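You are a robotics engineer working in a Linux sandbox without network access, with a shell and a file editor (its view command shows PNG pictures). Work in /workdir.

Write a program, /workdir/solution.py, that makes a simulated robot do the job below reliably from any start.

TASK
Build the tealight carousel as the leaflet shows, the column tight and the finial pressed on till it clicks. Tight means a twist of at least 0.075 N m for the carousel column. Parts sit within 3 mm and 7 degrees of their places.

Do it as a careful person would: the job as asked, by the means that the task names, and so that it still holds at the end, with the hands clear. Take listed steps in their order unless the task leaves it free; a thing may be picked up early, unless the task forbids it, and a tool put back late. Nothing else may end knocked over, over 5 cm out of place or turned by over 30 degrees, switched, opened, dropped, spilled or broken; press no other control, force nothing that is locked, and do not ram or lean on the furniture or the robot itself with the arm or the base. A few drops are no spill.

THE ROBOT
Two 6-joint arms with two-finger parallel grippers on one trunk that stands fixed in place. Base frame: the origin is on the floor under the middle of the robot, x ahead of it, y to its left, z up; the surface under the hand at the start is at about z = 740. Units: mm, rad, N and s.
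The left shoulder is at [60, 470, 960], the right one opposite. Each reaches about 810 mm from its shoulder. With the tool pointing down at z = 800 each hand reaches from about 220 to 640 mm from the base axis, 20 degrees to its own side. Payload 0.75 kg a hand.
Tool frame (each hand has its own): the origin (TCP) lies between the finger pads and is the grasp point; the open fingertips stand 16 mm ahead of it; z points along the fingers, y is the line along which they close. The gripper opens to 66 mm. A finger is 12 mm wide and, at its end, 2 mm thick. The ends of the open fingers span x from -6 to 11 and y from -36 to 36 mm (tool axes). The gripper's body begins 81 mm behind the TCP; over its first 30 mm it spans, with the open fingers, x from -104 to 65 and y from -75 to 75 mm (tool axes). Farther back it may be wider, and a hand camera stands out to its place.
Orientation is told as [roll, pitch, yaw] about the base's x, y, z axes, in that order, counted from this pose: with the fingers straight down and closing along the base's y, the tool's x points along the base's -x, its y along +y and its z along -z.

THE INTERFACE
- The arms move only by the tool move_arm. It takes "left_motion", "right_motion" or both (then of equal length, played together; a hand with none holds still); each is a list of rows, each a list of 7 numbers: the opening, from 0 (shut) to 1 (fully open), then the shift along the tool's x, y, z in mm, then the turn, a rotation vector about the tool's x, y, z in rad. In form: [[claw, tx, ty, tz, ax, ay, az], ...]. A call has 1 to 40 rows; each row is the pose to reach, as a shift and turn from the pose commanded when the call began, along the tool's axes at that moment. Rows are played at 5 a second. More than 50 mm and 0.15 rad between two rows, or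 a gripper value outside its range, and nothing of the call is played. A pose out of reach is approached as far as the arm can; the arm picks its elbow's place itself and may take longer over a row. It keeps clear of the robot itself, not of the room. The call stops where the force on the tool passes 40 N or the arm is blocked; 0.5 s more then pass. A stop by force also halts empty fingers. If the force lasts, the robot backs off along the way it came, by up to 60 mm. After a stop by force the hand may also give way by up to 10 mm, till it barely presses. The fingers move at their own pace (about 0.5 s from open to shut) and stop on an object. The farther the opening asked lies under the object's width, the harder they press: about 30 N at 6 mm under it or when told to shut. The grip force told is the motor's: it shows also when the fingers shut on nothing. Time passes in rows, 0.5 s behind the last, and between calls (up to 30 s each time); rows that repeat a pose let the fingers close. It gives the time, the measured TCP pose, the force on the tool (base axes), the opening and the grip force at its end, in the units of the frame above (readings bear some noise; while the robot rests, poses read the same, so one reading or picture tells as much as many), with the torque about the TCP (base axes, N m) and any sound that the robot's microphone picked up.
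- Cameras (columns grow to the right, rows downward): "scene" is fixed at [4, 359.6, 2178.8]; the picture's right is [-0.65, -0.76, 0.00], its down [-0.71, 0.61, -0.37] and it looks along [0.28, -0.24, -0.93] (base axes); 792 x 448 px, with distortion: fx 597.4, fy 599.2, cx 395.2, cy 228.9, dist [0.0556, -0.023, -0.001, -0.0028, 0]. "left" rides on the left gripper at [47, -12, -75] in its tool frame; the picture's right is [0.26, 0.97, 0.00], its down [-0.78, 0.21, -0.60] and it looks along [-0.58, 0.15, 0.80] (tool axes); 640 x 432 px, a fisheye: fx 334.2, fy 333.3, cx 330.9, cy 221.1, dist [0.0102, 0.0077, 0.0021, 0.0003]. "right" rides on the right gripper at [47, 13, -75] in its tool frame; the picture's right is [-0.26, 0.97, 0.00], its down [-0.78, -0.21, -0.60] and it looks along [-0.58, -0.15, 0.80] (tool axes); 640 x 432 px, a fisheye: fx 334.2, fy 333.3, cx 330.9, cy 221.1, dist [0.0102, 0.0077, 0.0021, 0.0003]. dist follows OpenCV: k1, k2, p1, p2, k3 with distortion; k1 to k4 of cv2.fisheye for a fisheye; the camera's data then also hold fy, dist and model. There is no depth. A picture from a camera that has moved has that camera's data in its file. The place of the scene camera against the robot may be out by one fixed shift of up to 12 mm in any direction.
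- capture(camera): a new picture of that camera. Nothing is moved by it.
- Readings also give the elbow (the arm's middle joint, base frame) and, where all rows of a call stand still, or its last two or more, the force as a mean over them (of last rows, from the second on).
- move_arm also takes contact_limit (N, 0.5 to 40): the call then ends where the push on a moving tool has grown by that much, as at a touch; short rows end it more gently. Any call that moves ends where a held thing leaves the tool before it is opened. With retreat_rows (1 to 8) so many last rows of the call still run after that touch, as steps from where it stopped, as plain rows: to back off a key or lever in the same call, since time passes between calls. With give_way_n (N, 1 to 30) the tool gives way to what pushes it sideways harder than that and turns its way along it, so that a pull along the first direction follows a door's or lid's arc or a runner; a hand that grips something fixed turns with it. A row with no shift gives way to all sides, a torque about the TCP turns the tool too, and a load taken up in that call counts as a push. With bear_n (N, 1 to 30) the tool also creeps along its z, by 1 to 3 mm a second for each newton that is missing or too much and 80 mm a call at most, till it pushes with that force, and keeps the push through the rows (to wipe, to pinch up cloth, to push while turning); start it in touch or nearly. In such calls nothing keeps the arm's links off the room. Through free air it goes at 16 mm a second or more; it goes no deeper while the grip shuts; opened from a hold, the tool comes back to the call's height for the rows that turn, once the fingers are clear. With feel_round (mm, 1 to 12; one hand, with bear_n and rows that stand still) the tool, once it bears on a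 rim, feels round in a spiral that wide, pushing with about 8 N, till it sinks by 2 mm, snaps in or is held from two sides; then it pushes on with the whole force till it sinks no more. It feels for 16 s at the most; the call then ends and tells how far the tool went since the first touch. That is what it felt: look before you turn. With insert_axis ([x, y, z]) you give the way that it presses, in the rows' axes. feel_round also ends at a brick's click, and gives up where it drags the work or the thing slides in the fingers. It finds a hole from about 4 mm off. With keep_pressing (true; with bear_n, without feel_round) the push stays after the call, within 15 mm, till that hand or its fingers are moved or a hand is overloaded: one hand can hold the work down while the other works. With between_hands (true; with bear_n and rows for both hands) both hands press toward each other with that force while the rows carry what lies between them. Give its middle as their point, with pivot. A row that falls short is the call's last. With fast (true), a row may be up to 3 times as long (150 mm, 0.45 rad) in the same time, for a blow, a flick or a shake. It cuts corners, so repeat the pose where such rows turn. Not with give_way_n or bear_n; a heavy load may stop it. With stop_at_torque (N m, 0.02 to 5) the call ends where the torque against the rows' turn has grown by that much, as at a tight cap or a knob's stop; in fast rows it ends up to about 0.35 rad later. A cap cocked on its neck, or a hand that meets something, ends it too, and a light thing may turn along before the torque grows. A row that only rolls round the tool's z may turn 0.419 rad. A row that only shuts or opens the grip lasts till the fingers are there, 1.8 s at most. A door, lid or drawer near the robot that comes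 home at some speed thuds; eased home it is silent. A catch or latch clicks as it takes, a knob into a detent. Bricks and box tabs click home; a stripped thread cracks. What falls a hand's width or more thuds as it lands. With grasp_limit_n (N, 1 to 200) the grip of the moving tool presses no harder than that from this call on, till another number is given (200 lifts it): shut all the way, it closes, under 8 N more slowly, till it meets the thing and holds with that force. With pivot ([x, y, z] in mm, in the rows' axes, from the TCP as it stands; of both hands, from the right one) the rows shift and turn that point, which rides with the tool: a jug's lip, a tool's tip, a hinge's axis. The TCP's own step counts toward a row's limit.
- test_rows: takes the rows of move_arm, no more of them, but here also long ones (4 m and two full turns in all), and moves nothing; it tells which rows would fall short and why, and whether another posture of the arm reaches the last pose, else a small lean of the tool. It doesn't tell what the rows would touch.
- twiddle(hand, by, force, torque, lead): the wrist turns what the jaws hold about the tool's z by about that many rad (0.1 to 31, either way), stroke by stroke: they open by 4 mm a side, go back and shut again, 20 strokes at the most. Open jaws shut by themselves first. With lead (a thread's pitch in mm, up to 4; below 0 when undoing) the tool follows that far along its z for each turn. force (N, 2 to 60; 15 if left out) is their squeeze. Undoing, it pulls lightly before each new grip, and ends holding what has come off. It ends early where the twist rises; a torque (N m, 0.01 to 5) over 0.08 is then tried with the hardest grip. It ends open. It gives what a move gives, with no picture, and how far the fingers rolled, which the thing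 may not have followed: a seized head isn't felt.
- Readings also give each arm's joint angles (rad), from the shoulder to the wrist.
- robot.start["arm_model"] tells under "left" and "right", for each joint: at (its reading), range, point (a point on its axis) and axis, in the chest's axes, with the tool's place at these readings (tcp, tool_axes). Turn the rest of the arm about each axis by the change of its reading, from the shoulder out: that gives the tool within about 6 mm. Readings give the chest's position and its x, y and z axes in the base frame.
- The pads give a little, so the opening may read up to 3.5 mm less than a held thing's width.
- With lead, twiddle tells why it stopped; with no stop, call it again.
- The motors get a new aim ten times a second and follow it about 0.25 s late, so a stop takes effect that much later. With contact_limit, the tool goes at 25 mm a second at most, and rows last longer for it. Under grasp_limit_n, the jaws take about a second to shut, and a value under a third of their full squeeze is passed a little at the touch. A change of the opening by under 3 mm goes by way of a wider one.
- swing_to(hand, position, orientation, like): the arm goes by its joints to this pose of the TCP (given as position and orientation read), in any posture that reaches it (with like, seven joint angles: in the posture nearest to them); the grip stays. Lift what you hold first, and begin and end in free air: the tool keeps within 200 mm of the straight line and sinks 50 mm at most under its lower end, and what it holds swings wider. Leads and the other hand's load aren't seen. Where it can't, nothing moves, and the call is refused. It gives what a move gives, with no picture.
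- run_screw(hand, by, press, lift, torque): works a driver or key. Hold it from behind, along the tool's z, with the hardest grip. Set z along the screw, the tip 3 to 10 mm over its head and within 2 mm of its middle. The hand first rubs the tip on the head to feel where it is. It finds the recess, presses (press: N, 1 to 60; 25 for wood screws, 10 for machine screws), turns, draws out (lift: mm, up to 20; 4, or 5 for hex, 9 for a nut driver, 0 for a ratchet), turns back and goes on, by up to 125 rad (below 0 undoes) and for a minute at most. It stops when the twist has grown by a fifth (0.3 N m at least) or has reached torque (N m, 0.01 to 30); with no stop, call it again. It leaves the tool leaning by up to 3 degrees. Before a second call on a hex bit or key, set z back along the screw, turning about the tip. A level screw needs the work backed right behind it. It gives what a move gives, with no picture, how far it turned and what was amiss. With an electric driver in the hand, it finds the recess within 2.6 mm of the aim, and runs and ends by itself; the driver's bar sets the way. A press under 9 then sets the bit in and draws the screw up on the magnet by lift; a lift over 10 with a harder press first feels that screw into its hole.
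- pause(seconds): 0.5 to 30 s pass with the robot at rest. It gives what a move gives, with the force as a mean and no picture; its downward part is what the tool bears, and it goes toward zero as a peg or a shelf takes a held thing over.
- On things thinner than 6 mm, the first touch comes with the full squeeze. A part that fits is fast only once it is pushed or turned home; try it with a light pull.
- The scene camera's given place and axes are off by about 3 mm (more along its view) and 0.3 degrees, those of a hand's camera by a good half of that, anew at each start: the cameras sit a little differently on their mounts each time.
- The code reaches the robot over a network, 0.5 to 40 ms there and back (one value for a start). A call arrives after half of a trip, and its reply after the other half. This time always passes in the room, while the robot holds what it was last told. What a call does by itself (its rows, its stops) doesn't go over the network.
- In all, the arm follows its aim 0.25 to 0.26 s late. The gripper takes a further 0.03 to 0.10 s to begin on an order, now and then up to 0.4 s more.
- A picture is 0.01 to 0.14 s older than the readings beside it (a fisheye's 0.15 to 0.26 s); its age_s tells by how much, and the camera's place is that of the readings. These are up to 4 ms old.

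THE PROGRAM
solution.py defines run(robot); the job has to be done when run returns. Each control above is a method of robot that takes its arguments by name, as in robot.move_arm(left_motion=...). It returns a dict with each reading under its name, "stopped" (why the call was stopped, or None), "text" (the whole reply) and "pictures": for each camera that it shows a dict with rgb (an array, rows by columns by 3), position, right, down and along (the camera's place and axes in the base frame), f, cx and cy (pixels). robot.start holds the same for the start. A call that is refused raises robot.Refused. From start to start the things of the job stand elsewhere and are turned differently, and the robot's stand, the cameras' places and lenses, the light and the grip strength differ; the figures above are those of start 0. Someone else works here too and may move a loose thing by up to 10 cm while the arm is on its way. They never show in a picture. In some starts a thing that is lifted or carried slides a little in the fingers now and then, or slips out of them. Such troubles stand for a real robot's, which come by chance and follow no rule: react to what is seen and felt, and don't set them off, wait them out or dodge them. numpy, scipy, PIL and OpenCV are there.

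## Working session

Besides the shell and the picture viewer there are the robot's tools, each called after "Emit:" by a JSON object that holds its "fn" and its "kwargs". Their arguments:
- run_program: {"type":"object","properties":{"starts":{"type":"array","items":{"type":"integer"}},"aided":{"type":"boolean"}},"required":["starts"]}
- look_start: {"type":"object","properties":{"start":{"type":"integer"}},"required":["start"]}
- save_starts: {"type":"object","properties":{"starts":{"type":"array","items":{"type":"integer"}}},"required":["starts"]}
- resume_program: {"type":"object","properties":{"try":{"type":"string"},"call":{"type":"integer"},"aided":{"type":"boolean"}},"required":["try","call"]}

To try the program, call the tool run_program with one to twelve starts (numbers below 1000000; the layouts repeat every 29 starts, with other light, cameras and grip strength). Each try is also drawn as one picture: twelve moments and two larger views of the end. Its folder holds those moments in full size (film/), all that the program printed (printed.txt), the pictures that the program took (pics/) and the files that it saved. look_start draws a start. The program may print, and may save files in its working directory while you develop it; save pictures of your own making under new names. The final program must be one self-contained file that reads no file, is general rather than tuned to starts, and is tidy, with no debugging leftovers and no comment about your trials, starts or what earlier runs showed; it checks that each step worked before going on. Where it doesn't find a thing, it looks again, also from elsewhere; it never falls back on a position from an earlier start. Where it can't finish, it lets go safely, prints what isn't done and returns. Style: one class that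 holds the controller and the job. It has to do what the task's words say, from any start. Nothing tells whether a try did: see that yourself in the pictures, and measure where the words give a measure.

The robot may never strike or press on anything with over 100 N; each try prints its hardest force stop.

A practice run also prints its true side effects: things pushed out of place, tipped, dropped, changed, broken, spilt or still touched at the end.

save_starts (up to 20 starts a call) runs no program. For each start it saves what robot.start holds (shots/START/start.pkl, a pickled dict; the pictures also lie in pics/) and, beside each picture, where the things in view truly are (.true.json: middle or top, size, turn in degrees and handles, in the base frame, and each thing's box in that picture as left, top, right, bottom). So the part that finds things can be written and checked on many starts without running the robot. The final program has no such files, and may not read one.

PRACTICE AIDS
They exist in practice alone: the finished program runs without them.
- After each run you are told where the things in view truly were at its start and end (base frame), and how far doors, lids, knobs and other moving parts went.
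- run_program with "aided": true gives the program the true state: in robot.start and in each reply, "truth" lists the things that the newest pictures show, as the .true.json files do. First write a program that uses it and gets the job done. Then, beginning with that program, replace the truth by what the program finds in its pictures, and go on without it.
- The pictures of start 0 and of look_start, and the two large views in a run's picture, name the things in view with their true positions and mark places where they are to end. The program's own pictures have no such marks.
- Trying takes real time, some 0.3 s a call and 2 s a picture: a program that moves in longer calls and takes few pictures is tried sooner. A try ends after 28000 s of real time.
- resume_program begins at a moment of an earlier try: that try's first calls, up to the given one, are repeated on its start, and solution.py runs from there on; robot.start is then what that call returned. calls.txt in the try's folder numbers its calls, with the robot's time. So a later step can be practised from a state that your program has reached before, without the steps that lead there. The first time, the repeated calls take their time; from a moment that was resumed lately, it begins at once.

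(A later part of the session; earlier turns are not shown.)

```bash
cd /workdir && cat src/d_plan.py
```

```text
    # ------------------------------------------------------------ keeping clear
    def ground(self, points, margin=1.0):
        """The height of the table, the mat or the carousel's base under points."""
        height = np.where((np.abs(points[..., :2] - self.mat) < MAT_HALF + margin).all(-1), MAT_Z, TABLE_Z)
        for base in self.parts('base', True):
            height = height + BASE_TOP * (np.linalg.norm(points[..., :2] - base.pose[:2, 3], axis=-1) < 88 + margin)
        return height

    def pose_of(self, thing):
        return thing.pose if thing.hand is None else self.tool(thing.hand) @ self.arms[thing.hand].grip

    def obstacles(self, without=()):
        """Points on all that stands on the table."""
        return np.vstack([carry(thing.pose, SHAPES[thing.kind].hull) for thing in self.things
                          if thing.hand is None and not any(thing is skipped for skipped in without)]
                         + [STAND, LEAFLET + [*self.mat, 0]])

    def arm_points(self, hand):
        """Points on a hand, its forearm and what it holds."""
        arm = self.arms[hand]
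        joints = arm_chain(hand, arm.q)[1]
        parts = hand_parts(hand, self.tool(hand), arm.width)
        parts += [(SHAPES[arm.load.kind], self.pose_of(arm.load))] if arm.load else []
        forearm = np.linspace(joints[2], joints[4], 20)[:, None] + ARM_RADIUS * np.r_[np.eye(3), -np.eye(3)]
        return np.vstack([carry(pose, shape.hull) for shape, pose in parts] + [forearm.reshape(-1, 3)])

    def room(self, hand, tool, width, points):
        """How far a hand at this pose keeps from points and from the ground."""
        corners = FINGER + [0, width / 2, 0]
        fingers = carry(tool, np.concatenate([corners, corners * [1, -1, 1]]))
        return min(hand_room(hand, tool, width, points), 2 * (fingers[:, 2] - self.ground(fingers)).min(),
                   (HAND_BODY[hand].corners @ tool[2, :3]).min() + tool[2, 3] - MAT_Z - 5)

    def way_to(self, hand, goal):
        """Joint readings that lead to goal over what is in the way, as low as is safe."""
        arm, points = self.arms[hand], np.vstack([self.obstacles(), self.arm_points(OTHER[hand])])
        tree = cKDTree(points)
        width = max(arm.width, arm.claw * FULL_OPENING * (arm.load is None))
        load = carry(arm.grip, SHAPES[arm.load.kind].hull[::6]) if arm.load else NOTHING

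        def room_at(q):
            tool, joints = self.tool(hand, q), arm_chain(hand, q)[1]
            carried = carry(tool, load)
            return tool[:3, 3], min(
                self.room(hand, tool, width, points), carried[:, 2].min(initial=1e4) - MAT_Z,
                tree.query(carried, distance_upper_bound=40)[0].min(initial=40),
                tree.query(np.linspace(joints[2], joints[4], 12), distance_upper_bound=90)[0].min() - ARM_RADIUS)

        ends, best = [room_at(arm.q), room_at(goal)], (-np.inf, None)
        lifts = (0, .06, .12, .2, .3, .45)
        for first, last in sorted(((a, b) for a in lifts for b in lifts), key=lambda ab: sum(ab) + max(ab)):
            corners = [arm.q, arm.q - first * SHOULDER_STEP, goal - last * SHOULDER_STEP, goal]
            samples = np.vstack([np.linspace(a, b, int(np.abs((b - a) * [25, 25, 20, 10, 10, 6]).max()) + 2)[1:]
                                 for a, b in zip(corners, corners[1:])])
            spare = np.inf
            for q in samples[np.argsort(np.arange(len(samples)) % 4, kind='stable')]:
                place, room = room_at(q)
                spare = min(spare, room - min(22, *(free - 2 + .2 * np.linalg.norm(place - end) for end, free in ends)))
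                if spare < min(best[0], 0):
                    break
            if spare >= 0:
                return corners[1:]
            best = max(best, (spare, corners[1:]), key=lambda option: option[0])
        if best[0] < -15:
            raise Trouble('the way is blocked')
        return best[1]

    def travel(self, hand, pose):
        """Goes to a true pose over what is in the way."""
        goal = self.joints_for(hand, pose)
        if goal is None:
            raise Trouble('a place is out of reach')
        if not self.arms[hand].aim_known:
            self.swing(hand, self.arms[hand].q)
        if not self.follow(hand, self.way_to(hand, goal)):
            raise Trouble('the arm was stopped on its way')

    def park(self, hand):
        if np.linalg.norm(difference(PARKED[hand], self.tool(hand))[:3]) > 60:
            self.travel(hand, PARKED[hand])

    # ---------------------------------------------------------- choosing grasps
    def reach_costs(self, hand, tools, ways):
        """Joint angles for true tool poses, and how awkward they are there and ways further."""
        arm = self.arms[hand]
        zeros = arm.errors[:6]
        tools = shift(*-arm.errors[16:19]) @ tools
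        q, costs = postures(hand, tools, zeros)
        for way in ways:
            moved = tools.copy()
            moved[:, :3, 3] += way
            further, cost = postures(hand, moved, zeros)
            costs = np.where(np.abs(further - q).max(1) < 1, np.maximum(costs, .5 * cost), np.inf)
        return q, costs

    def picks(self, thing, hand, uses):
        """The ways in which a hand can reach a thing where it lies, for one of these uses."""
        found, spins = [], GRASPS[thing.kind][1]
        for use in uses:
            tools = thing.pose @ spins @ use.grasp.pose
            if use.cost < np.inf and tools[:, 2, 2].min() < -.45:
                costs = self.reach_costs(hand, tools, [-use.grasp.approach * tools[:, :3, 2], 30 * UP])[1]
                costs += use.cost + use.grasp.cost + 2 * (1 + tools[:, 2, 2])
                found += [Record(thing=thing, hand=hand, use=use, grasp=use.grasp, held_at=spins[i] @ use.grasp.pose,
                                 cost=costs[i]) for i in np.flatnonzero((costs < np.inf) & (tools[:, 2, 2] < -.45))]
        return found

    def opening_for(self, hand, tool, width, points):
        """The best opening with which to come at a grasp, and the cost of how tight that is."""
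        options = []
        shut = self.room(hand, tool, width, points)
        for gap in (7, 4.5, 2.5) if shut > -1 else ():
            opening = min(width + 2 * gap, FULL_OPENING)
            room = min(shut, *(self.room(hand, tool @ shift(z=-back), opening, points) + back / 20
                               for back in (0, 18, 40)))
            options.append((tightness(room) + tightness(gap) / 2, opening))
            if room > gap:
                break
        return min(options, default=(np.inf, FULL_OPENING))

    def best_setting(self, hand, grip, width, goals, over, points, later=0.0):
        """Of the poses goals, which cost so much later, the one in which a hand can best put what
        it holds by grip, coming down from over mm above; with its cost."""
        tools = goals @ inverse(grip)
        costs = self.reach_costs(hand, tools, [(over + 20) * UP, -25 * tools[:, :3, 2]])[1]
        costs += 2 * (1 + tools[:, 2, 2]) + later
        best = (np.inf, None)
        for i in np.argsort(costs)[:30]:
            if costs[i] + .3 >= best[0]:
                break
            room = self.room(hand, tools[i], width + 6, points)
            if costs[i] + tightness(room) < best[0]:
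                room = min(room, self.room(hand, tools[i] @ shift(z=-20), width + 6, points),
                           self.room(hand, shift(z=over) @ tools[i], width, points))
            if costs[i] + tightness(room) < best[0]:
                eye, sight = carry(tools[i], [MOUNT[hand][:3, 3], TIP])
                share = np.clip((points - eye) @ (sight - eye) / ((sight - eye) @ (sight - eye)), 0, .8)
                hidden = np.linalg.norm(eye + share[:, None] * (sight - eye) - points, axis=1).min(initial=99) < 7
                best = min(best, (costs[i] + tightness(room) + 2 * hidden, goals[i]), key=lambda option: option[0])
        return best

    def best_pick(self, things, uses, limit=70.0):
        """The cheapest grasp of any of the things. uses holds, for each hand and grasp that is
        of use, what is done with it and what that costs."""
        options = [pick for thing in things for hand in HANDS for pick in self.picks(thing, hand, uses[hand])]
        points, best = {id(thing): near(self.obstacles([thing]), thing.pose, 330) for thing in things}, None
        for pick in sorted(options, key=lambda option: option.cost):
            if pick.cost + 1 >= limit:
                break
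            tight, pick.opening = self.opening_for(pick.hand, pick.thing.pose @ pick.held_at, pick.grasp.width,
                                                   points[id(pick.thing)])
            pick.cost += tight
            if pick.cost < limit:
                best, limit = pick, pick.cost
        if best is None:
            raise Trouble(f'no {things[0].kind} can be grasped' if things else 'a part is not found')
        return best

    def free_seats(self, kind):
        """The poses that a further part of this kind may take in the carousel."""
        seat = SEATS[kind]
        places = [place for place in self.parts(seat.host)[0].pose @ seat.places
                  if all(np.linalg.norm(part.pose[:3, 3] - place[:3, 3]) > 9 for part in self.parts(kind, True))]
        return (np.array(places)[:, None] @ seat.spins).reshape(-1, 4, 4)

    def fittings(self, kind):
        """For each hand, the grasps by which it can fit a part of this kind."""
        goals = self.free_seats(kind)
        points = near(self.obstacles(), goals[0] @ shift(z=80), 330)
        return {hand: [Record(grasp=grasp, goals=None, cost=self.best_setting(
            hand, inverse(grasp.pose), grasp.width, goals, SEATS[kind].over, points)[0])
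            for grasp in GRASPS[kind][0] if grasp.fits] for hand in HANDS}

    def relays(self, kind, uses, kept_free=()):
        """The grasps by which a hand can lay a part down so that it can be picked up for one of
        these uses. The discs kept_free stay free."""
        breadth = np.linalg.norm(carry(RESTS[kind][0][0], SHAPES[kind].corners)[:, :2], axis=1).max()
        spots = self.free_spots(breadth, kept_free)
        points, yaws = self.obstacles(), turns(12)
        laid = {hand: [] for hand in HANDS}
        poses = (spots[:, None] @ yaws).reshape(-1, 4, 4)
        for rests in RESTS[kind] if len(spots) else ():
            later = np.full((len(spots), len(yaws)), np.inf)
            for hand, use in ((hand, use) for hand in HANDS for use in uses[hand] + laid[hand] if use.cost < 40):
                tools = poses @ (rests[0] @ use.grasp.pose)
                if tools[0, 2, 2] < -.45:
                    cost = self.reach_costs(hand, tools, [-use.grasp.approach * tools[:, :3, 2]])[1]
                    cost += (use.cost + use.grasp.cost + 2 * (1 + tools[0, 2, 2])
                             + self.opening_for(hand, tools[0], use.grasp.width, NOTHING)[0])
                    later = np.minimum(later, cost.reshape(later.shape))
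            later = (later if kind == 'vane' else later.min(1, keepdims=True) + np.zeros(len(yaws))).ravel()
            for grasp in GRASPS[kind][0]:
                falls = [(fall / 8 + 3 * tool[2, 2], shift(z=fall) @ rest)
                         for rest in rests for tool in [poses[0] @ rest @ grasp.pose] if tool[2, 2] < -.3
                         for fall in ((0, 7, 14, 21, 28) if kind == 'vane' else (0,))
                         if self.room('left', shift(z=fall) @ tool, grasp.width + 14, NOTHING) > 4]
                for hand in HANDS if falls else ():
                    cost, release = min(falls, key=lambda option: option[0])
                    cost += self.best_setting(hand, inverse(grasp.pose), grasp.width, poses @ release, 10, points, later)[0]
                    laid[hand].append(Record(grasp=grasp, goals=poses @ release, later=later, cost=RELAY_COST + 3 + cost))
        return laid

    def free_spots(self, radius, kept_free):
        """Up to 40 level poses on the mat for a thing of that radius, those with most room."""
        spots = self.mat + np.mgrid[-140:141:35, -300:301:40].reshape(2, -1).T
        room = cKDTree(self.obstacles()[:, :2]).query(spots)[0] - radius
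        for centre, reach in kept_free:
            room = np.minimum(room, np.linalg.norm(spots - centre, axis=1) - reach - radius)
        room *= (np.abs(spots - self.mat) < MAT_HALF - radius - 8).all(1)
        return np.array([shift(*spots[i], MAT_Z) for i in np.argsort(-room)[:40] if room[i] > 15]).reshape(-1, 4, 4)

    def plan_pick(self, kind, limit):
        """The best pick of a loose part of this kind: to fit it if that costs under limit, or else
        to lay it down better."""
        uses, loose = self.fittings(kind), self.parts(kind, False)
        try:
            return self.best_pick(loose, uses, limit)
        except Trouble:
            laid = self.relays(kind, uses)
            return self.best_pick(loose, {hand: uses[hand] + laid[hand] for hand in HANDS})

    def base_goal(self, base):
        """Where the base should stand for both hands to reach over it and one of them straight
        down on the column; with the things that are in its way there."""
        spots = np.array([(self.mat[0] + x, y) for x in range(-102, 1, 6) for y in range(-90, 91, 6)]
                         + [base.pose[:2, 3]])
        over = np.array([frame(DOWN, [x, y, MAT_Z + BASE_TOP + 105]) for x, y in spots])
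        reach = {hand: np.min([self.reach_costs(hand, over @ spin, [-35 * UP])[1] for spin in turns(6)], 0)
                 for hand in HANDS}
        costs = (np.minimum(*reach.values()) + np.square((np.hypot(spots[:, 0] - 60, 470 + np.abs(spots[:, 1])) - 555).clip(0) / 25)
                 + (self.mat[0] - 84 - spots[:, 0]).clip(0) / 20
                 + np.linalg.norm(spots - base.pose[:2, 3], axis=1).clip(0, 10) / 10)
        ways = spots - base.pose[:2, 3]
        blocks = []
        for thing in self.things:
            if thing is not base and not thing.fitted:
                points = carry(thing.pose, SHAPES[thing.kind].hull[::8])[:, :2] - base.pose[:2, 3]
                along = np.clip(ways @ points.T / ((ways * ways).sum(1)[:, None] + 1e-9), 0, 1)
                room = np.linalg.norm(points - along[..., None] * ways[:, None], axis=2).min(1) - 90
                hit = room < min(7, np.linalg.norm(points, axis=1).min() - 91)
                costs += np.where(hit, {'vane': 8, **{kind: np.inf for kind, _, _ in RACKS}}.get(thing.kind, 3), 0)
                blocks.append((thing, hit))
        best = costs.argmin()
        if costs[best] == np.inf:
            raise Trouble('there is no room for the base')
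        return spots[best], [thing for thing, hit in blocks if hit[best]]
```

```bash
cd /workdir && cat src/e_hand.py src/f_job.py exp.py
```

```text
    # ----------------------------------------------------------------- handling
    def lose(self, thing, why):
        """Looks for a thing that is not where it was believed to be, and ends the step."""
        if thing.kind == 'base' and thing.fitted:
            self.find_carousel()
        else:
            self.search(self.forget(thing))
        raise Trouble(why)

    def close_in(self, pick):
        """Brings the open fingers round a thing, after a look at whether it is still there."""
        hand, thing, arm = pick.hand, pick.thing, self.arms[pick.hand]
        self.park(OTHER[hand])
        arm.claw = pick.opening / FULL_OPENING
        planned = thing.pose @ pick.held_at
        self.travel(hand, planned @ shift(z=-pick.grasp.approach))
        if thing.fitted:
            self.see_carousel(self.look(hand))
        elif not self.confirm(thing, self.look(hand)):
            self.lose(thing, f'the {thing.kind} is no longer there')
        pose = thing.pose @ pick.held_at
        if np.linalg.norm(difference(pose, planned) * [1, 1, 1, 40, 40, 40]) > 8:
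            raise Trouble(f'the {thing.kind} has moved')
        for back in (pick.grasp.approach - 24, 0):
            self.move(hand, pose @ shift(z=-back - 5), 12) if back else None
            self.settle(hand, pose @ shift(z=-back), TIP, pose[:3, 2], 4)
        if np.linalg.norm(carry(pose, TIP) - carry(self.tool(hand), TIP)) > 3:
            self.back_off(hand, pick.grasp.approach)
            raise Trouble(f'the fingers do not get round the {thing.kind}')

    def grab(self, pick):
        """Takes hold of a thing."""
        hand, thing, arm = pick.hand, pick.thing, self.arms[pick.hand]
        self.close_in(pick)
        self.set_claw(hand, 0)
        if not self.holds(hand, pick.grasp):
            self.set_claw(hand, pick.opening)
            self.back_off(hand, pick.grasp.approach)
            self.lose(thing, f'the fingers missed the {thing.kind}')
        seen = inverse(self.tool(hand)) @ thing.pose @ pick.held_at
        pinched = carry(seen, TIP - 4 * UP) * [1, 0, 1]
        arm.grip = about(TIP - 4 * UP, rot_y(turn_of(seen[:3, :3])[1])[None], pinched)[0] @ inverse(pick.held_at)
        arm.load, arm.grasp, thing.hand = thing, pick.grasp, hand

    def holds(self, hand, grasp):
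        """Whether the shut fingers stand as far apart as a grasp needs."""
        return min(grasp.width - 4, 3 if grasp.cost else 99) < self.arms[hand].width < grasp.width + 2.5

    def lift(self, hand):
        """Lifts what a hand has taken and looks how it lies in the fingers."""
        self.move(hand, shift(z=28) @ self.tool(hand), 10)
        self.check_load(hand)

    def check_load(self, hand):
        """A picture that shows a hand's load in its fingers."""
        arm = self.arms[hand]
        if self.holds(hand, arm.grasp):
            view = self.look(hand)
            if self.confirm_load(hand, view):
                return view
            raise Trouble(f'the {arm.load.kind} has shifted in the fingers')
        raise Trouble(f'the {arm.load.kind} has slipped')

    def back_off(self, hand, distance):
        """Draws a hand back along its fingers, as far as it reaches."""
        for share in (1, .6, .3):
            path = self.line(hand, self.tool(hand) @ shift(z=-distance * share))
            if path:
                self.follow(hand, path, 10)
                return

    def release(self, hand):
        """Opens the fingers as far as there is room and draws them away."""
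        arm = self.arms[hand]
        thing = arm.load
        self.relax(hand)
        thing.pose = self.pose_of(thing)
        opening = self.opening_for(hand, self.tool(hand), arm.grasp.width,
                                   near(self.obstacles(), thing.pose, 250))[1]
        arm.load = thing.hand = None
        self.set_claw(hand, min(opening, arm.grasp.width + 14))
        self.back_off(hand, arm.grasp.approach)

    def lay_down(self, hand, goals, later=0.0):
        """Lays a hand's load down at the best of the poses goals, and looks how it lies."""
        arm = self.arms[hand]
        thing = arm.load
        goal = self.best_setting(hand, arm.grip, arm.width, goals, 10, self.obstacles(), later)[1]
        if goal is None:
            raise Trouble(f'there is no place for the {thing.kind}')
        pose = goal @ inverse(arm.grip)
        self.travel(hand, shift(z=25) @ pose)
        self.move(hand, shift(z=-1) @ pose, 5)
        self.release(hand)
        self.search(self.forget(thing))

    def press_down(self, hand, pose, point, entry, force):
        """Lowers a hand's load, guiding its point, into an opening that begins entry mm over
        where the tool has this pose, till the arm leans on it with about force N. On the
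        opening's rim it feels around. Gives what the load then lacks to be in."""
        offsets = list(SPIRAL)
        for _ in range(40):
            left, sideways = self.miss(hand, pose, point, -UP)
            inside, bearing = left < entry - 3, self.leaning(hand) > force
            if left < -3 or bearing and (inside or not offsets):
                break
            aim = shift(*-sideways) @ pose if inside else shift(*offsets.pop(0)) @ pose if bearing else pose
            step = 0 if bearing else np.clip(left, 2.5, 8) if inside and self.leaning(hand) < 1 else 2.5
            if not self.creep(hand, aim, point, -UP, step, free=left > entry + 2):
                break
        return self.miss(hand, pose, point, -UP)[0]

    def confirm_host(self, kind, view):
        """Corrects the poses of the carousel and of the part that takes one of this kind."""
        host = self.parts(SEATS[kind].host)[0]
        self.see_carousel(view)
        if host.kind in ('deck', 'hub'):
            self.confirm(host, view, ON_AXIS, (5, 3, 2, 2))

    def fit(self, hand):
        """Puts a hand's load in its place in the carousel and keeps holding it there."""
        arm = self.arms[hand]
        kind, seat = arm.load.kind, SEATS[arm.load.kind]
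        host = self.parts(seat.host)[0]
        cost, goal = self.best_setting(hand, arm.grip, arm.width, self.free_seats(kind), seat.over, self.obstacles())
        if cost > 45:
            raise Trouble(f'the {kind} cannot be fitted as it is held')
        place = inverse(host.pose) @ goal

        def tool(height):
            return shift(z=height) @ host.pose @ place @ inverse(arm.grip)

        def come_to(height):
            self.move(hand, tool(height + 3), 6)
            self.settle(hand, tool(height), carry(arm.grip, seat.point), -UP)

        self.travel(hand, tool(seat.over + 18))
        self.confirm_host(kind, self.check_load(hand))
        if seat.over > seat.entry:
            come_to(seat.over + 4)
        for attempt in range(4):
            come_to(seat.entry + 4.5)
            self.confirm_host(kind, self.check_load(hand))
            left = self.press_down(hand, tool(0), carry(arm.grip, seat.point), seat.entry, seat.force + attempt)
            if left < seat.slack:
                return host.pose @ place
            self.relax(hand)
            self.move(hand, shift(z=seat.entry + 10 - left) @ self.tool(hand), 6)
        raise Trouble(f'the {kind} does not go in')

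    # ------------------------------------------------------------------ the job
    def build(self):
        for hand in HANDS:
            self.swing(hand, arm_joints(hand, PARKED[hand]))
        self.search()
        self.persist(self.place_base)
        self.go_on()

    def go_on(self):
        for kind in SEATS:
            while len(self.parts(kind, True)) < KIT[kind]:
                self.persist(self.add, kind)
            if kind == 'column' and not self.tight:
                self.persist(self.tighten)
        for hand in HANDS:
            self.park(hand)

    def persist(self, step, *arguments):
        """Does a step, anew after each trouble, till it tells that it is done."""
        for attempt in range(10):
            try:
                if step(*arguments, attempt):
                    return
            except Trouble as trouble:
                print(f'Trying again: {trouble}.')
                self.recover()
        raise Trouble('no try worked')

    def recover(self):
        """Empties the hands after a trouble, and finds what has been lost."""
        for hand, arm in self.arms.items():
            if arm.load and self.holds(hand, arm.grasp):
                kind = arm.load.kind
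                spots = self.free_spots(SHAPES[kind].radius, ())
                self.lay_down(hand, (spots[:, None] @ turns(12) @ RESTS[kind][0][0]).reshape(-1, 4, 4))
            elif arm.load:
                self.search(self.forget(arm.load))

    def place_base(self, attempt):
        """Slides the base by its stud to where the hands can work on it."""
        if not self.parts('base'):
            self.search()
            return False
        base = self.parts('base')[0]
        goal, in_the_way = self.base_goal(base)
        way = goal - base.pose[:2, 3]
        if np.linalg.norm(way) < 9:
            base.fitted = True
            return True
        for thing in in_the_way:
            kept_free = [(goal - way * share, 105) for share in (0, .5, 1)]
            uses = {hand: [Record(grasp=grasp, cost=0.0) for grasp in GRASPS[thing.kind][0] if grasp.fits]
                    for hand in HANDS}
            pick = self.best_pick([thing], self.relays(thing.kind, uses, kept_free))
            self.grab(pick)
            self.lift(pick.hand)
            self.lay_down(pick.hand, pick.use.goals, pick.use.later)
        moved, points = shift(*way) @ base.pose @ turns(24), self.obstacles([base])
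        pick = self.best_pick([base], {hand: [Record(grasp=grasp, cost=self.best_setting(
            hand, inverse(grasp.pose), grasp.width, moved, 0, points)[0]) for grasp in GRASPS['base'][0] if grasp.fits]
            for hand in HANDS})
        self.grab(pick)
        self.move(pick.hand, shift(*(way + 4 * unit(way))) @ self.tool(pick.hand), 6)
        self.release(pick.hand)
        base.pose = frame(rot_z(np.arctan2(base.pose[1, 0], base.pose[0, 0])), [*base.pose[:2, 3], MAT_Z])
        if not self.confirm(base, self.look(pick.hand), LEVEL * 2, (20, 14, 8, 5, 3, 2)):
            self.lose(base, 'the base has not come along')
        base.fitted = np.linalg.norm(goal - base.pose[:2, 3]) < 12
        return base.fitted

    def add(self, kind, attempt):
        """Fits one more part of a kind, or else lays one down so that it can be fitted."""
        if kind in self.missing() and not self.parts(kind, False):
            self.search()
        pick = self.plan_pick(kind, 16 + 8 * attempt)
        hand, thing = pick.hand, pick.thing
        self.grab(pick)
        self.lift(hand)
        if pick.use.goals is not None:
            self.lay_down(hand, pick.use.goals, pick.use.later)
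            return False
        seat = self.fit(hand)
        self.release(hand)
        thing.pose = seat
        self.check_seat(thing, self.look(hand))
        return True

    def check_seat(self, thing, view):
        seat = thing.pose
        if not self.confirm(thing, view, SEATED):
            self.lose(thing, f'the {thing.kind} is not in its place')
        thing.pose, thing.fitted = frame(rot_z(np.arctan2(thing.pose[1, 0], thing.pose[0, 0])), seat[:3, 3]), True

    def tighten(self, attempt):
        """Screws the column on from straight above, pressing so that the base cannot turn along."""
        column, base = self.parts('column')[0], self.parts('base')[0]
        grasps, options = turns(8) @ SPANNER.pose, []
        for hand in HANDS:
            q, costs = self.reach_costs(hand, column.pose @ grasps, [APPROACH * UP])
            options += zip(costs + 20 * (q[:, 5] + STROKE / 2) ** 2, [hand] * 8, grasps)
        cost, hand, held_at = min(options, key=lambda option: option[0])
        if cost == np.inf:
            raise Trouble('the column is out of reach')
        self.close_in(Record(hand=hand, thing=column, grasp=SPANNER, held_at=held_at, opening=44.0))
        self.relax(hand)
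        twist = self.screw(hand)
        self.relax(hand)
        self.set_claw(hand, 44)
        self.back_off(hand, APPROACH)
        self.see_carousel(self.look(hand), turned=True)
        self.tight = twist >= TWIST
        return self.tight

    def screw(self, hand):
        """Turns the column stroke by stroke till it is tight. Gives the last twist in N m, less
        what the wrist takes to turn it while it runs free."""
        arm, torques = self.arms[hand], []
        start = arm.aim
        for stroke in range(8):
            self.set_claw(hand, 0)
            if not self.holds(hand, SPANNER):
                break
            pressed = start + (.018 + .005 * max(stroke - 4, 0)) * SHOULDER_STEP
            for turn in np.linspace(0, STROKE, 17)[1:]:
                if not self.play(hand, [pressed + turn * ROLL]):
                    return 0.0
                torques.append(self.reply[hand + '_wrist_torque'][2])
                twist = torques[-1] - min(np.median(torques + [.1] * 4), .14)
                if twist >= TWIST:
                    return twist
            self.play(hand, [start + STROKE * ROLL])
            self.set_claw(hand, 44)
            self.play(hand, [start])
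        return 0.0

    def see_carousel(self, view, turned=False):
        """Corrects the pose of the carousel by a view; it may have been turned far."""
        base = self.parts('base')[0]
        if turned:
            self.put_at(base, self.spun('base', base.pose, [view], self.screens(base, *self.parts('tealight', True))))
        if not self.confirm(base, view, LEVEL):
            self.lose(base, 'the carousel has been moved')

    def find_carousel(self):
        """Finds the base again, with all that is fitted to it."""
        base, views = self.parts('base')[0], []
        built = [thing for thing in self.things if thing.fitted]
        self.things = [thing for thing in self.things if not thing.fitted]
        try:
            for _ in range(4):
                views += self.view_of(base.pose[:3, 3], 330, views)
                found = len(views) > 1 and self.find('base', views, base.pose[:3, 3], 130)
                if found:
                    break
            else:
                raise Trouble('the carousel is not found')
        finally:
            self.things += built
        turned = turn_of(found.pose[:3, :3] @ base.pose[:3, :3].T)[2]
        self.put_at(base, frame(rot_z(wrap(turned, np.pi / 2)) @ base.pose[:3, :3], [*found.pose[:2, 3], MAT_Z]))


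def run(robot):
    CarouselBuilder(robot).build()
import sys; sys.path.insert(0,'.')
import importlib.util,shutil,os,pickle,time,traceback
shutil.copy('/workdir/sol.py','sol.py')
import sol
from sol import *
sys.path.append('/workdir')
from kin import dump_views
import vw
np.set_printoptions(precision=1,suppress=True,linewidth=170)
D=np.array([1,1,1,57.3,57.3,57.3])
class Count:
    def __init__(s,robot,n=0): s.r=robot; s.n=n; s.start=robot.start; s.Refused=robot.Refused; s.log=None
    def __getattr__(s,name):
        def f(**k):
            s.n+=1; r=getattr(s.r,name)(**k)
            x={a:b for a,b in r.items() if b and not isinstance(b,list) and not a.startswith(('left','right','time','text','chest','pictures','truth'))}
            if name not in('move_arm','capture','swing_to') or k.get('bear_n'): x['text']=' | '.join(l for l in r['text'].split('\n') if not l.startswith(('left_','right_','chest','time')))
            if x: print('   !!',s.n,name,x,file=s.log,flush=True)
            return r
        return f
class Exp(CarouselBuilder):
    n=0; nm=0
    def __init__(s,robot):
        s.open(robot,0); super().__init__(s.robot)
    def open(s,robot,n): s.log=open('log.txt','w'); s.robot=Count(robot,n); s.robot.log=s.log; s.kept=[]
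    def say(s,*a): print('%d/%.0fs'%(s.robot.n,s.reply['time_s']),*a,file=s.log,flush=True)
    def shot(s,v,tag,*pairs,P=None,half=45):
        im,pr=vw.aimed(v,carry(v.tool,[8,0,22]) if P is None else P,half,360)
        for k,(sh,p) in enumerate(pairs):
            for u in pr(carry(p,sh.points[visible_edges(v,sh,p,[q for q in pairs if q[0] is not sh])])): cv2.circle(im,(int(u[0]*16),int(u[1]*16)),10,[(0,0,255),(255,0,0),(0,255,0)][k%3],-1,cv2.LINE_AA,4)
        cv2.putText(im,'%d %s'%(s.n,tag),(3,14),0,.5,(255,255,0)); cv2.imwrite('o%03d.jpg'%s.n,im[:,:,::-1]); s.n+=1; return '[o%d]'%(s.n-1)
    def mark(s,name):
        s.say('MARK m%d'%s.nm,name); s.nm+=1
        pickle.dump(dict({k:v for k,v in vars(s).items() if k not in('robot','scene','reply','log','kept')},calls0=s.robot.n),open('m%d.pkl'%(s.nm-1),'wb'))
    @classmethod
    def load(c,robot,f):
        s=c.__new__(c); d=pickle.load(open('/workdir/runs/'+f+'.pkl','rb')); s.open(robot,d['calls0']); vars(s).update(d); s.n=0; s.take(robot.start); [vars(a).setdefault('trim',np.zeros(6)) for a in s.arms.values()]; return s
    def look(s,h):
        v=super().look(h); s.last=None; v.call=s.robot.n
        if not v.on_grid: s.say('  (off grid)',getattr(v,'surprise',''))
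        elif v.surprise>40: s.say('  (surprise %.0f)'%v.surprise,v.miss*D)
        dump_views([v],'v%04d.pkl'%s.robot.n,mat=s.mat,things=s.things,arms=s.arms); return v
    def survey(s,earlier=()):
        V=super().survey(earlier); s.say('survey',''.join('x' if v.on_grid else '.' for v in V))
        if not os.path.exists('survey.pkl'): dump_views(V,'survey.pkl',mat=s.mat,arms=None)
        return V
    def find(s,kind,views,centre=None,radius=None,fallen=False):
        r=super().find(kind,views,centre,radius,fallen)
        if centre is not None or not r or r.trust<.6:
            s.say(' find',kind,len(views),r and '%.2f %s %s'%(r.trust,r.pose[:3,3].round(),Rotation.from_matrix(r.pose[:3,:3]).as_euler('xyz',True).round()),r and s.shot(s.views_of(views,r.pose[:3,3])[0],'find',(SHAPES[kind],r.pose),P=carry(r.pose,SHAPES[kind].middle),half=max(SHAPES[kind].radius*1.2,35)))
        return r
    def spy(s,f,*a):
        seen=[]; j=sol.judge
        def g(*a,**k): seen.append(j(*a,**k)); return seen[-1]
        sol.judge=g
        try: return f(*a),seen
        finally: sol.judge=j
    def confirm(s,t,v,*a):
        p=t.pose; ok,seen=s.spy(super().confirm,t,v,*a); r=max(seen,key=lambda r:r.trust); sh=SHAPES[t.kind]; held=s.arms[v.hand].load
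        o=s.shot(v,t.kind,(sh,r.pose),*([(SHAPES[held.kind],v.tool@s.arms[v.hand].grip)] if held else []),P=None if held and t.kind!='base' else carry(r.pose,sh.middle),half=max(sh.radius*1.2,35) if not held or t.kind=='base' else 45)
        s.say('  see',t.kind,'' if ok else 'NO',difference(r.pose,p)*D,'t%.2f a%.2f s%.2f n%d'%(r.trust,r.agreement,r.share,r.count),o); return ok
    def confirm_load(s,h,v):
        a=s.arms[h]; g=a.grip; ok,seen=s.spy(super().confirm_load,h,v); r=max(seen,key=lambda r:r.trust)
        s.say('  grip','' if ok else 'NO',difference(a.grip,g)*D,'t%.2f a%.2f s%.2f n%d w%.1f'%(r.trust,r.agreement,r.share,r.count,a.width),len(seen),s.shot(v,'held',(SHAPES[a.load.kind],v.tool@a.grip if ok else r.pose),half=60 if a.load.kind in('vane','column','deck') else 40)); return ok
    def close_in(s,p):
        s.say('PICK',p.thing.kind,p.hand,'lean %.0f w%.0f cost %.1f open %.0f'%(np.degrees(getattr(p.grasp,'lean',0)),p.grasp.width,getattr(p,'cost',0),p.opening),p.thing.pose[:3,3].round(),'roll %.0f'%np.degrees(np.arctan2(p.thing.pose[2,1],p.thing.pose[2,2])),'relay' if getattr(getattr(p,'use',0),'goals',None) is not None else '')
        super().close_in(p); s.say('  at',difference(s.tool(p.hand),p.thing.pose@p.held_at)*D)
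    def settle(s,h,pose,point,axis,*a):
        n=s.robot.n; r=super().settle(h,pose,point,axis,*a); al,sd=s.miss(h,pose,point,axis); s.say('   settle',s.robot.n-n,'%.1f %.1f'%(al,np.linalg.norm(sd)),'turn',(difference(pose,s.tool(h))*D)[3:],'trim',s.arms[h].trim[3:5]*1000); return r
    def press_down(s,h,pose,point,entry,force):
        s.trace=[]; r=super().press_down(h,pose,point,entry,force); s.say('  pressed left %.1f'%r,' '.join(s.trace)); s.trace=None; return r
    def creep(s,h,pose,point,axis,ahead,*a,**k):
        r=super().creep(h,pose,point,axis,ahead,*a,**k)
        if getattr(s,'trace',None) is not None: al,sd=s.miss(h,pose,point,axis); s.trace.append('%.1f(%.1f;%.0f)'%(al,np.linalg.norm(sd),s.leaning(h)))
        return r
    def persist(s,step,*a): s.mark(step.__name__+' '+' '.join(a)); return super().persist(step,*a)
    def screw(s,h):
        r=super().screw(h); s.say('  screw',r,'q6 %.2f'%s.arms[h].q[5],s.arms[h].force); return r
    def recover(s): s.say('TROUBLE',sys.exc_info()[1]); return super().recover()
    def lay_down(s,h,*a): s.say(' lay down'); return super().lay_down(h,*a)
    def guard(s,f):
        try: f()
        except Exception: traceback.print_exc(file=s.log); print(traceback.format_exc().split('\n')[-2])
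        print('end',s.robot.n,'%.0fs'%s.reply['time_s'],'cpu %.0f'%time.process_time(),{k:len(s.parts(k,True)) for k in KIT if s.parts(k,True)})
```

```bash
cd /workdir; cat om.py; cat ed.py; ls runs | tail -5; grep -v "settle\|  at " runs/028_start0/log.txt | cut -c1-240 | sed -n 1,90p
```

```text
import sys,glob,cv2,numpy as np
d=glob.glob('/workdir/runs/'+sys.argv[1])[0]; idx=[]
for a in sys.argv[2:]: idx+=range(int(a.split('-')[0]),int(a.split('-')[-1])+1)
ims=[cv2.imread(d+'/o%03d.jpg'%i) for i in idx]; ims=[i for i in ims if i is not None]; c=min(5,len(ims))
while len(ims)%c: ims.append(0*ims[0])
cv2.imwrite('/workdir/v/a.png',np.vstack([np.hstack(ims[i:i+c]) for i in range(0,len(ims),c)]))
def sub(f,a,b,n=1):
    f='/workdir/src/'+f; s=open(f).read(); assert a in s,(f,a); open(f,'w').write(s.replace(a,b,n))
def cut(f,a,b,new):
    """replace from a up to (not including) b; b None = to the end"""
    f='/workdir/src/'+f; s=open(f).read(); i=s.index(a); j=len(s) if b is None else s.index(b,i+1); open(f,'w').write(s[:i]+new+s[j:])
024_start0
025_start0
026_start0
027_start0
028_start0
223/276s MARK m7 tighten 
223/276s PICK column right lean 0 w25 cost 0.0 open 44 [399.  -4. 770.] roll 0 
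227/291s   see base  [-1.7  0.5  0.   0.   0.   0.3] t0.88 a0.86 s0.95 n140 [o0]
326/422s   screw 0.18999999999999997 q6 -2.07 [-0.6 -0.8  4. ]
330/426s   see base  [ 0.   0.   0.   0.  -0.  -2.7] t0.88 a0.87 s0.94 n125 [o1]
330/426s MARK m8 add deck
330/426s PICK deck left lean -24 w25 cost 2.5 open 39 [289. 277. 748.] roll 0 
335/443s   see deck  [ 0.  -0.2 -0.   0.  -0.   0. ] t0.88 a0.89 s0.88 n290 [o2]
344/454s   grip  [-0.  -0.  -0.1  0.   0.1 -0.3] t0.89 a0.92 s0.88 n222 w23.5 1 [o3]
346/460s   grip  [0.2 0.  0.1 0.2 0.1 0. ] t0.87 a0.94 s0.83 n222 w23.5 1 [o4]
346/460s   see base  [ 0.1  0.1 -0.  -0.   0.  -1.6] t0.88 a0.98 s0.93 n47 [o5]
354/469s   grip  [-0.   0.   0.  -0.1 -0.  -0.1] t0.89 a0.95 s0.86 n222 w23.5 1 [o6]
354/469s   see base  [-0.1 -0.1 -0.  -0.   0.   0.1] t0.91 a1.00 s0.96 n47 [o7]
365/482s   pressed left 2.4 50.1(0.6;-2) 49.0(0.6;-1) 46.7(0.6;-0) 44.7(0.7;0) 35.5(1.3;-0) 26.7(0.5;-0) 17.8(0.5;-1) 9.4(0.4;-1) 2.5(0.3;-0) 2.5(0.3;2) 2.4(0.3;5)
369/485s   see deck  [ 0.1  0.2  1.9 -0.  -0.1 13.5] t0.90 a0.93 s0.89 n276 [o8]
369/485s MARK m9 add tulip
369/485s PICK tulip right lean 0 w15 cost 2.0 open 29 [ 308. -179.  748.] roll 0 
372/495s   see tulip  [ 0.1  0.1  0.  -0.  -0.  -0.2] t0.74 a0.79 s0.74 n96 [o9]
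381/506s   grip  [-0.2  0.1 -0.  -0.3 -0.   0. ] t0.74 a0.82 s0.74 n72 w13.5 1 [o10]
383/509s   grip  [-0.1  0.1  0.3 -0.2 -0.   0. ] t0.71 a0.78 s0.71 n72 w13.5 1 [o11]
383/509s   see base  [ 0.1 -0.1  0.  -0.   0.   0. ] t0.91 a0.93 s0.97 n109 [o12]
383/509s   see deck  [ 0.7  0.6  0.  -0.   0.  -0.1] t0.79 a0.77 s0.88 n111 [o13]
388/514s   grip  [ 0.1  0.1  0.1 -0.1  0.2  0. ] t0.72 a0.79 s0.74 n72 w13.5 1 [o14]
388/514s   see base  [ 0.  -0.   0.  -0.   0.   0.1] t0.91 a0.92 s0.96 n104 [o15]
388/514s   see deck  [-0.1  0.2  0.  -0.   0.  -0.1] t0.76 a0.73 s0.86 n97 [o16]
397/523s   pressed left 0.8 11.7(0.6;-2) 8.8(0.1;-3) 8.7(0.6;-0) 6.8(0.5;1) 2.2(0.2;-2) 1.0(0.4;-1) 0.9(0.3;1) 0.9(0.1;3) 0.8(0.1;6)
401/528s   see tulip  [-0.1 -0.4  0.8 -0.5  0.3 -0.6] t0.73 a0.79 s0.72 n96 [o17]
401/528s MARK m10 add tulip
401/528s PICK tulip right lean 0 w15 cost 3.4 open 29 [ 295. -233.  748.] roll -0 
403/532s   see tulip  [-0.  -0.   0.   0.   0.   0.3] t0.71 a0.75 s0.74 n96 [o18]
412/543s   grip  [-0.2 -0.2  0.7  0.7  0.6  0. ] t0.71 a0.80 s0.71 n67 w13.4 1 [o19]
415/550s   grip  [-0.3 -0.2  0.5  0.6 -0.   0. ] t0.72 a0.77 s0.76 n60 w13.4 1 [o20]
415/550s   see base  [-0.1  0.   0.   0.   0.   1.8] t0.94 a0.96 s0.98 n114 [o21]
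415/550s   see deck  [-0.7 -0.1  0.  -0.  -0.  -1.9] t0.78 a0.77 s0.85 n116 [o22]
420/555s   grip  [-0.1 -0.2  0.3  0.3  0.   0. ] t0.73 a0.77 s0.77 n60 w13.4 1 [o23]
420/555s   see base  [-0.   0.   0.   0.  -0.  -0.1] t0.92 a0.94 s0.96 n104 [o24]
420/555s   see deck  [-0.1 -0.2  0.  -0.  -0.   0.3] t0.72 a0.72 s0.78 n102 [o25]
436/571s   pressed left -0.9 13.7(1.0;-4) 13.1(0.4;-3) 11.0(0.6;-3) 8.9(0.4;-3) 7.0(2.1;-3) 2.8(1.6;-5) 2.1(0.7;-6) 2.0(1.4;-4) 1.1(0.8;-7) 0.5(1.2;-3) 0.6(0.4;-0) 0.4(1.5;0) -0.3(1.1;1) -0.8(0.7;1) -0.7(0.6;4) -0.9(0.5;7)
440/575s   see tulip NO [-0.  -0.1 -0.1  1.3 -0.4 -0.1] t0.00 a0.20 s0.00 n83 [o26]
446/589s  find tulip 2 0.54 [455. -53. 777.] [-1. -9.  6.] [o27]
446/589s TROUBLE the tulip is not in its place
446/589s PICK tulip right lean 0 w15 cost 3.5 open 29 [ 523. -200.  748.] roll -0 
449/598s   see tulip  [-0.1 -0.1  0.  -0.   0.  -0.4] t0.75 a0.80 s0.77 n96 [o28]
461/611s   grip  [ 1.1  0.   0.5 -0.2  0.5  0. ] t0.73 a0.80 s0.76 n66 w12.9 1 [o29]
464/618s   grip  [ 0.4 -0.1  0.2  0.3  1.5 -0. ] t0.74 a0.78 s0.80 n61 w12.9 1 [o30]
464/618s   see base  [ 0.2  0.1 -0.   0.  -0.   0.1] t0.91 a0.92 s0.95 n117 [o31]
464/618s   see deck NO [ 0.4  0.  -0.   0.  -0.   3.8] t0.34 a0.21 s0.57 n127 [o32]
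470/625s   grip  [-0.3 -0.2  0.4  0.4 -0.2 -0. ] t0.70 a0.70 s0.78 n61 w12.9 1 [o33]
470/625s   see base  [-0.1  0.1 -0.   0.   0.   0. ] t0.92 a0.95 s0.95 n106 [o34]
470/625s   see deck NO [ 0.1  0.2  0.  -0.  -0.   1.7] t0.31 a0.21 s0.49 n102 [o35]
510/664s   pressed left 65.1 23.4(2.7;0) 23.0(1.8;-1) 22.9(1.8;-0) 22.9(2.2;-1) 23.0(1.6;-2) 22.9(1.6;2) 22.9(2.0;-0) 22.2(3.4;-2) 22.6(2.0;-3) 22.7(1.9;-3) 22.7(1.5;-1) 22.7(1.7;1) 22.5(2.4;2) 22.4(2.2;-1) 22.5(2.1;1) 22.5(1.9;-2) 22.7(1.6
518/673s   grip  [ 0.  -0.1  0.1  0.3  0.1 -0. ] t0.71 a0.77 s0.75 n61 w12.9 1 [o36]
518/673s   see base  [-0.1  0.  -0.   0.   0.   0. ] t0.92 a0.93 s0.97 n104 [o37]
518/673s   see deck NO [ 0.3  0.  -0.  -0.  -0.   3.2] t0.26 a0.15 s0.48 n115 [o38]
558/712s   pressed left 9.2 22.5(2.8;4) 22.3(3.0;3) 22.1(4.5;1) 22.8(1.5;3) 22.8(1.3;6) 22.8(1.2;3) 22.1(3.3;1) 22.5(2.0;5) 22.1(2.7;-1) 22.5(2.2;-3) 22.6(3.0;-3) 22.7(0.9;-2) 22.7(1.0;-1) 22.6(1.3;-0) 22.5(1.4;2) 22.5(1.7;-1) 22.7(1.3;-4) 
563/717s   grip  [-0.1 -0.1  0.1  0.1 -0.2 -0. ] t0.71 a0.74 s0.78 n61 w12.9 1 [o39]
563/717s   see base  [-0.2  0.  -0.   0.   0.  -0.1] t0.91 a0.94 s0.95 n98 [o40]
563/717s   see deck NO [ 0.2  0.1  0.  -0.  -0.   0.7] t0.30 a0.21 s0.46 n99 [o41]
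603/756s   pressed left 16.7 12.2(1.0;-1) 10.7(1.1;0) 8.3(0.2;1) 8.6(1.0;-2) 8.5(0.9;-1) 8.4(1.1;-2) 8.4(1.4;1) 8.5(1.0;0) 8.4(1.2;-1) 8.0(1.9;-4) 8.3(1.1;-2) 8.7(0.8;2) 8.2(1.4;1) 8.4(1.3;4) 7.7(1.7;3) 7.7(1.7;4) 7.6(2.0;3) 7.6(2.2;2) 7.6(
604/756s TROUBLE a place is out of reach
604/756s  lay down
615/778s  find tulip 2 0.77 [ 451. -286.  748.] [-0. -0. -7.] [o42]
615/778s PICK tulip right lean 0 w15 cost 3.1 open 29 [ 451. -286.  748.] roll -0 
617/783s   see tulip  [-0.1 -0.1  0.  -0.   0.  -0.2] t0.73 a0.76 s0.75 n96 [o43]
624/792s   grip  [-0.9 -1.1  3.8  2.1  1.9  0.2] t0.72 a0.78 s0.75 n65 w13.4 3 [o44]
626/797s   grip  [ 0.  -0.1 -0.3  0.2 -0.2 -0. ] t0.73 a0.76 s0.78 n63 w13.4 1 [o45]
626/797s   see base  [ 0.1  0.2 -0.   0.   0.  -0.5] t0.76 a0.95 s0.68 n80 [o46]
626/797s   see deck  [-0.1 -0.9  0.   0.   0.  -0.6] t0.49 a0.43 s0.59 n139 [o47]
629/800s   grip  [ 0.   0.  -0.2  0.1 -0.2 -0. ] t0.72 a0.76 s0.77 n62 w13.4 1 [o48]
629/800s   see base  [ 0.3  0.2 -0.   0.   0.  -0.1] t0.62 a0.71 s0.61 n73 [o49]
629/800s   see deck NO [ 0.3 -0.2 -0.   0.   0.  -1.3] t0.36 a0.29 s0.47 n121 [o50]
648/818s   pressed left 6.8 9.0(0.4;-4) 8.8(0.7;-0) 7.4(0.5;-1) 7.2(0.8;1) 7.1(1.2;2) 7.1(1.1;5) 7.0(1.3;4) 7.0(1.0;4) 7.0(1.2;6) 7.0(1.3;5) 7.0(1.8;1) 7.0(1.3;1) 7.1(0.9;4) 6.9(2.1;0) 6.6(1.1;2) 6.7(1.1;5) 6.6(1.6;2) 6.5(1.0;5) 6.8(0.9;4)
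653/823s   grip  [ 0.  -0.4  0.1  0.8  0.2  0. ] t0.65 a0.63 s0.76 n59 w13.1 3 [o51]
653/823s   see base  [ 0.7  0.7 -0.   0.   0.  -0.7] t0.52 a0.59 s0.51 n77 [o52]
653/823s   see deck NO [ 0.3  0.1  0.  -0.  -0.   1.4] t0.26 a0.21 s0.33 n118 [o53]
693/861s   pressed left 6.1 11.6(0.9;1) 6.8(1.6;-3) 6.8(0.5;-1) 6.5(0.5;2) 6.4(1.0;3) 6.3(1.1;5) 6.3(1.4;2) 6.4(1.6;6) 6.1(1.8;3) 6.3(1.9;2) 6.4(1.9;4) 6.3(2.0;5) 6.3(2.0;3) 6.4(1.9;4) 6.2(2.3;3) 6.4(2.1;2) 6.4(2.2;5) 6.3(1.9;3) 6.1(2.5;2) 
700/868s   grip  [ 0.2 -0.3  0.   0.7  0.5 -0. ] t0.69 a0.70 s0.76 n60 w13.1 1 [o54]
700/868s   see base NO [ 0.6  2.7 -0.   0.   0.  -1.7] t0.34 a0.51 s0.25 n91 [o55]
706/884s  find base 2 None None
708/890s  find base 3 0.43 [397.  -4. 748.] [  0.   0. -13.] [o56]
708/890s TROUBLE the carousel has been moved
708/890s  lay down
719/914s  find tulip 2 0.80 [ 449. -287.  748.] [ 0. -0. -7.] [o57]
719/914s PICK tulip right lean 0 w15 cost 2.9 open 29 [ 449. -287.  748.] roll 0 
721/920s   see tulip  [ 0.1 -0.   0.  -0.   0.  -0.5] t0.69 a0.72 s0.71 n96 [o58]
729/929s   grip  [ 0.1 -0.3  0.4  0.9  0.4 -0. ] t0.69 a0.72 s0.74 n68 w13.5 1 [o59]
731/935s   grip  [-0.1 -0.2  0.2  0.5  0.1 -0. ] t0.74 a0.79 s0.77 n68 w13.5 1 [o60]
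731/935s   see base NO [-1.4  3.7 -0.   0.   0.  -3.6] t0.33 a0.45 s0.27 n83 [o61]
737/951s  find base 2 None None
739/957s  find base 3 None None
```

View /workdir/start0/pics/000_scene.png

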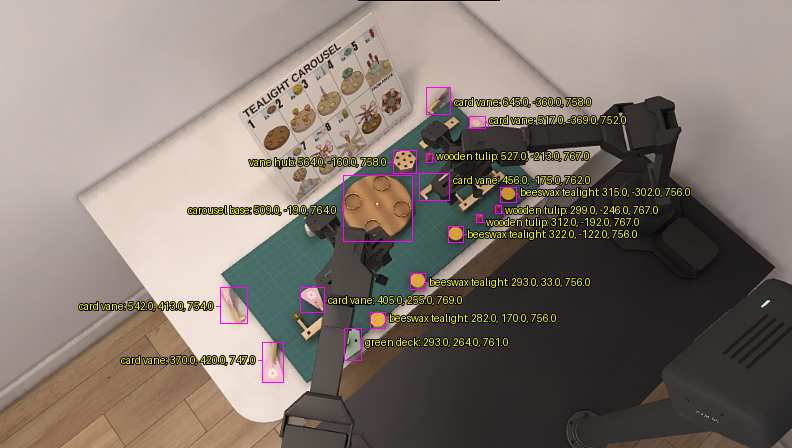

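```bash
cd /workdir && python3 om.py 028* 8 17 23 25 26 27 32 35 47 55
```

```text
(no output)
```

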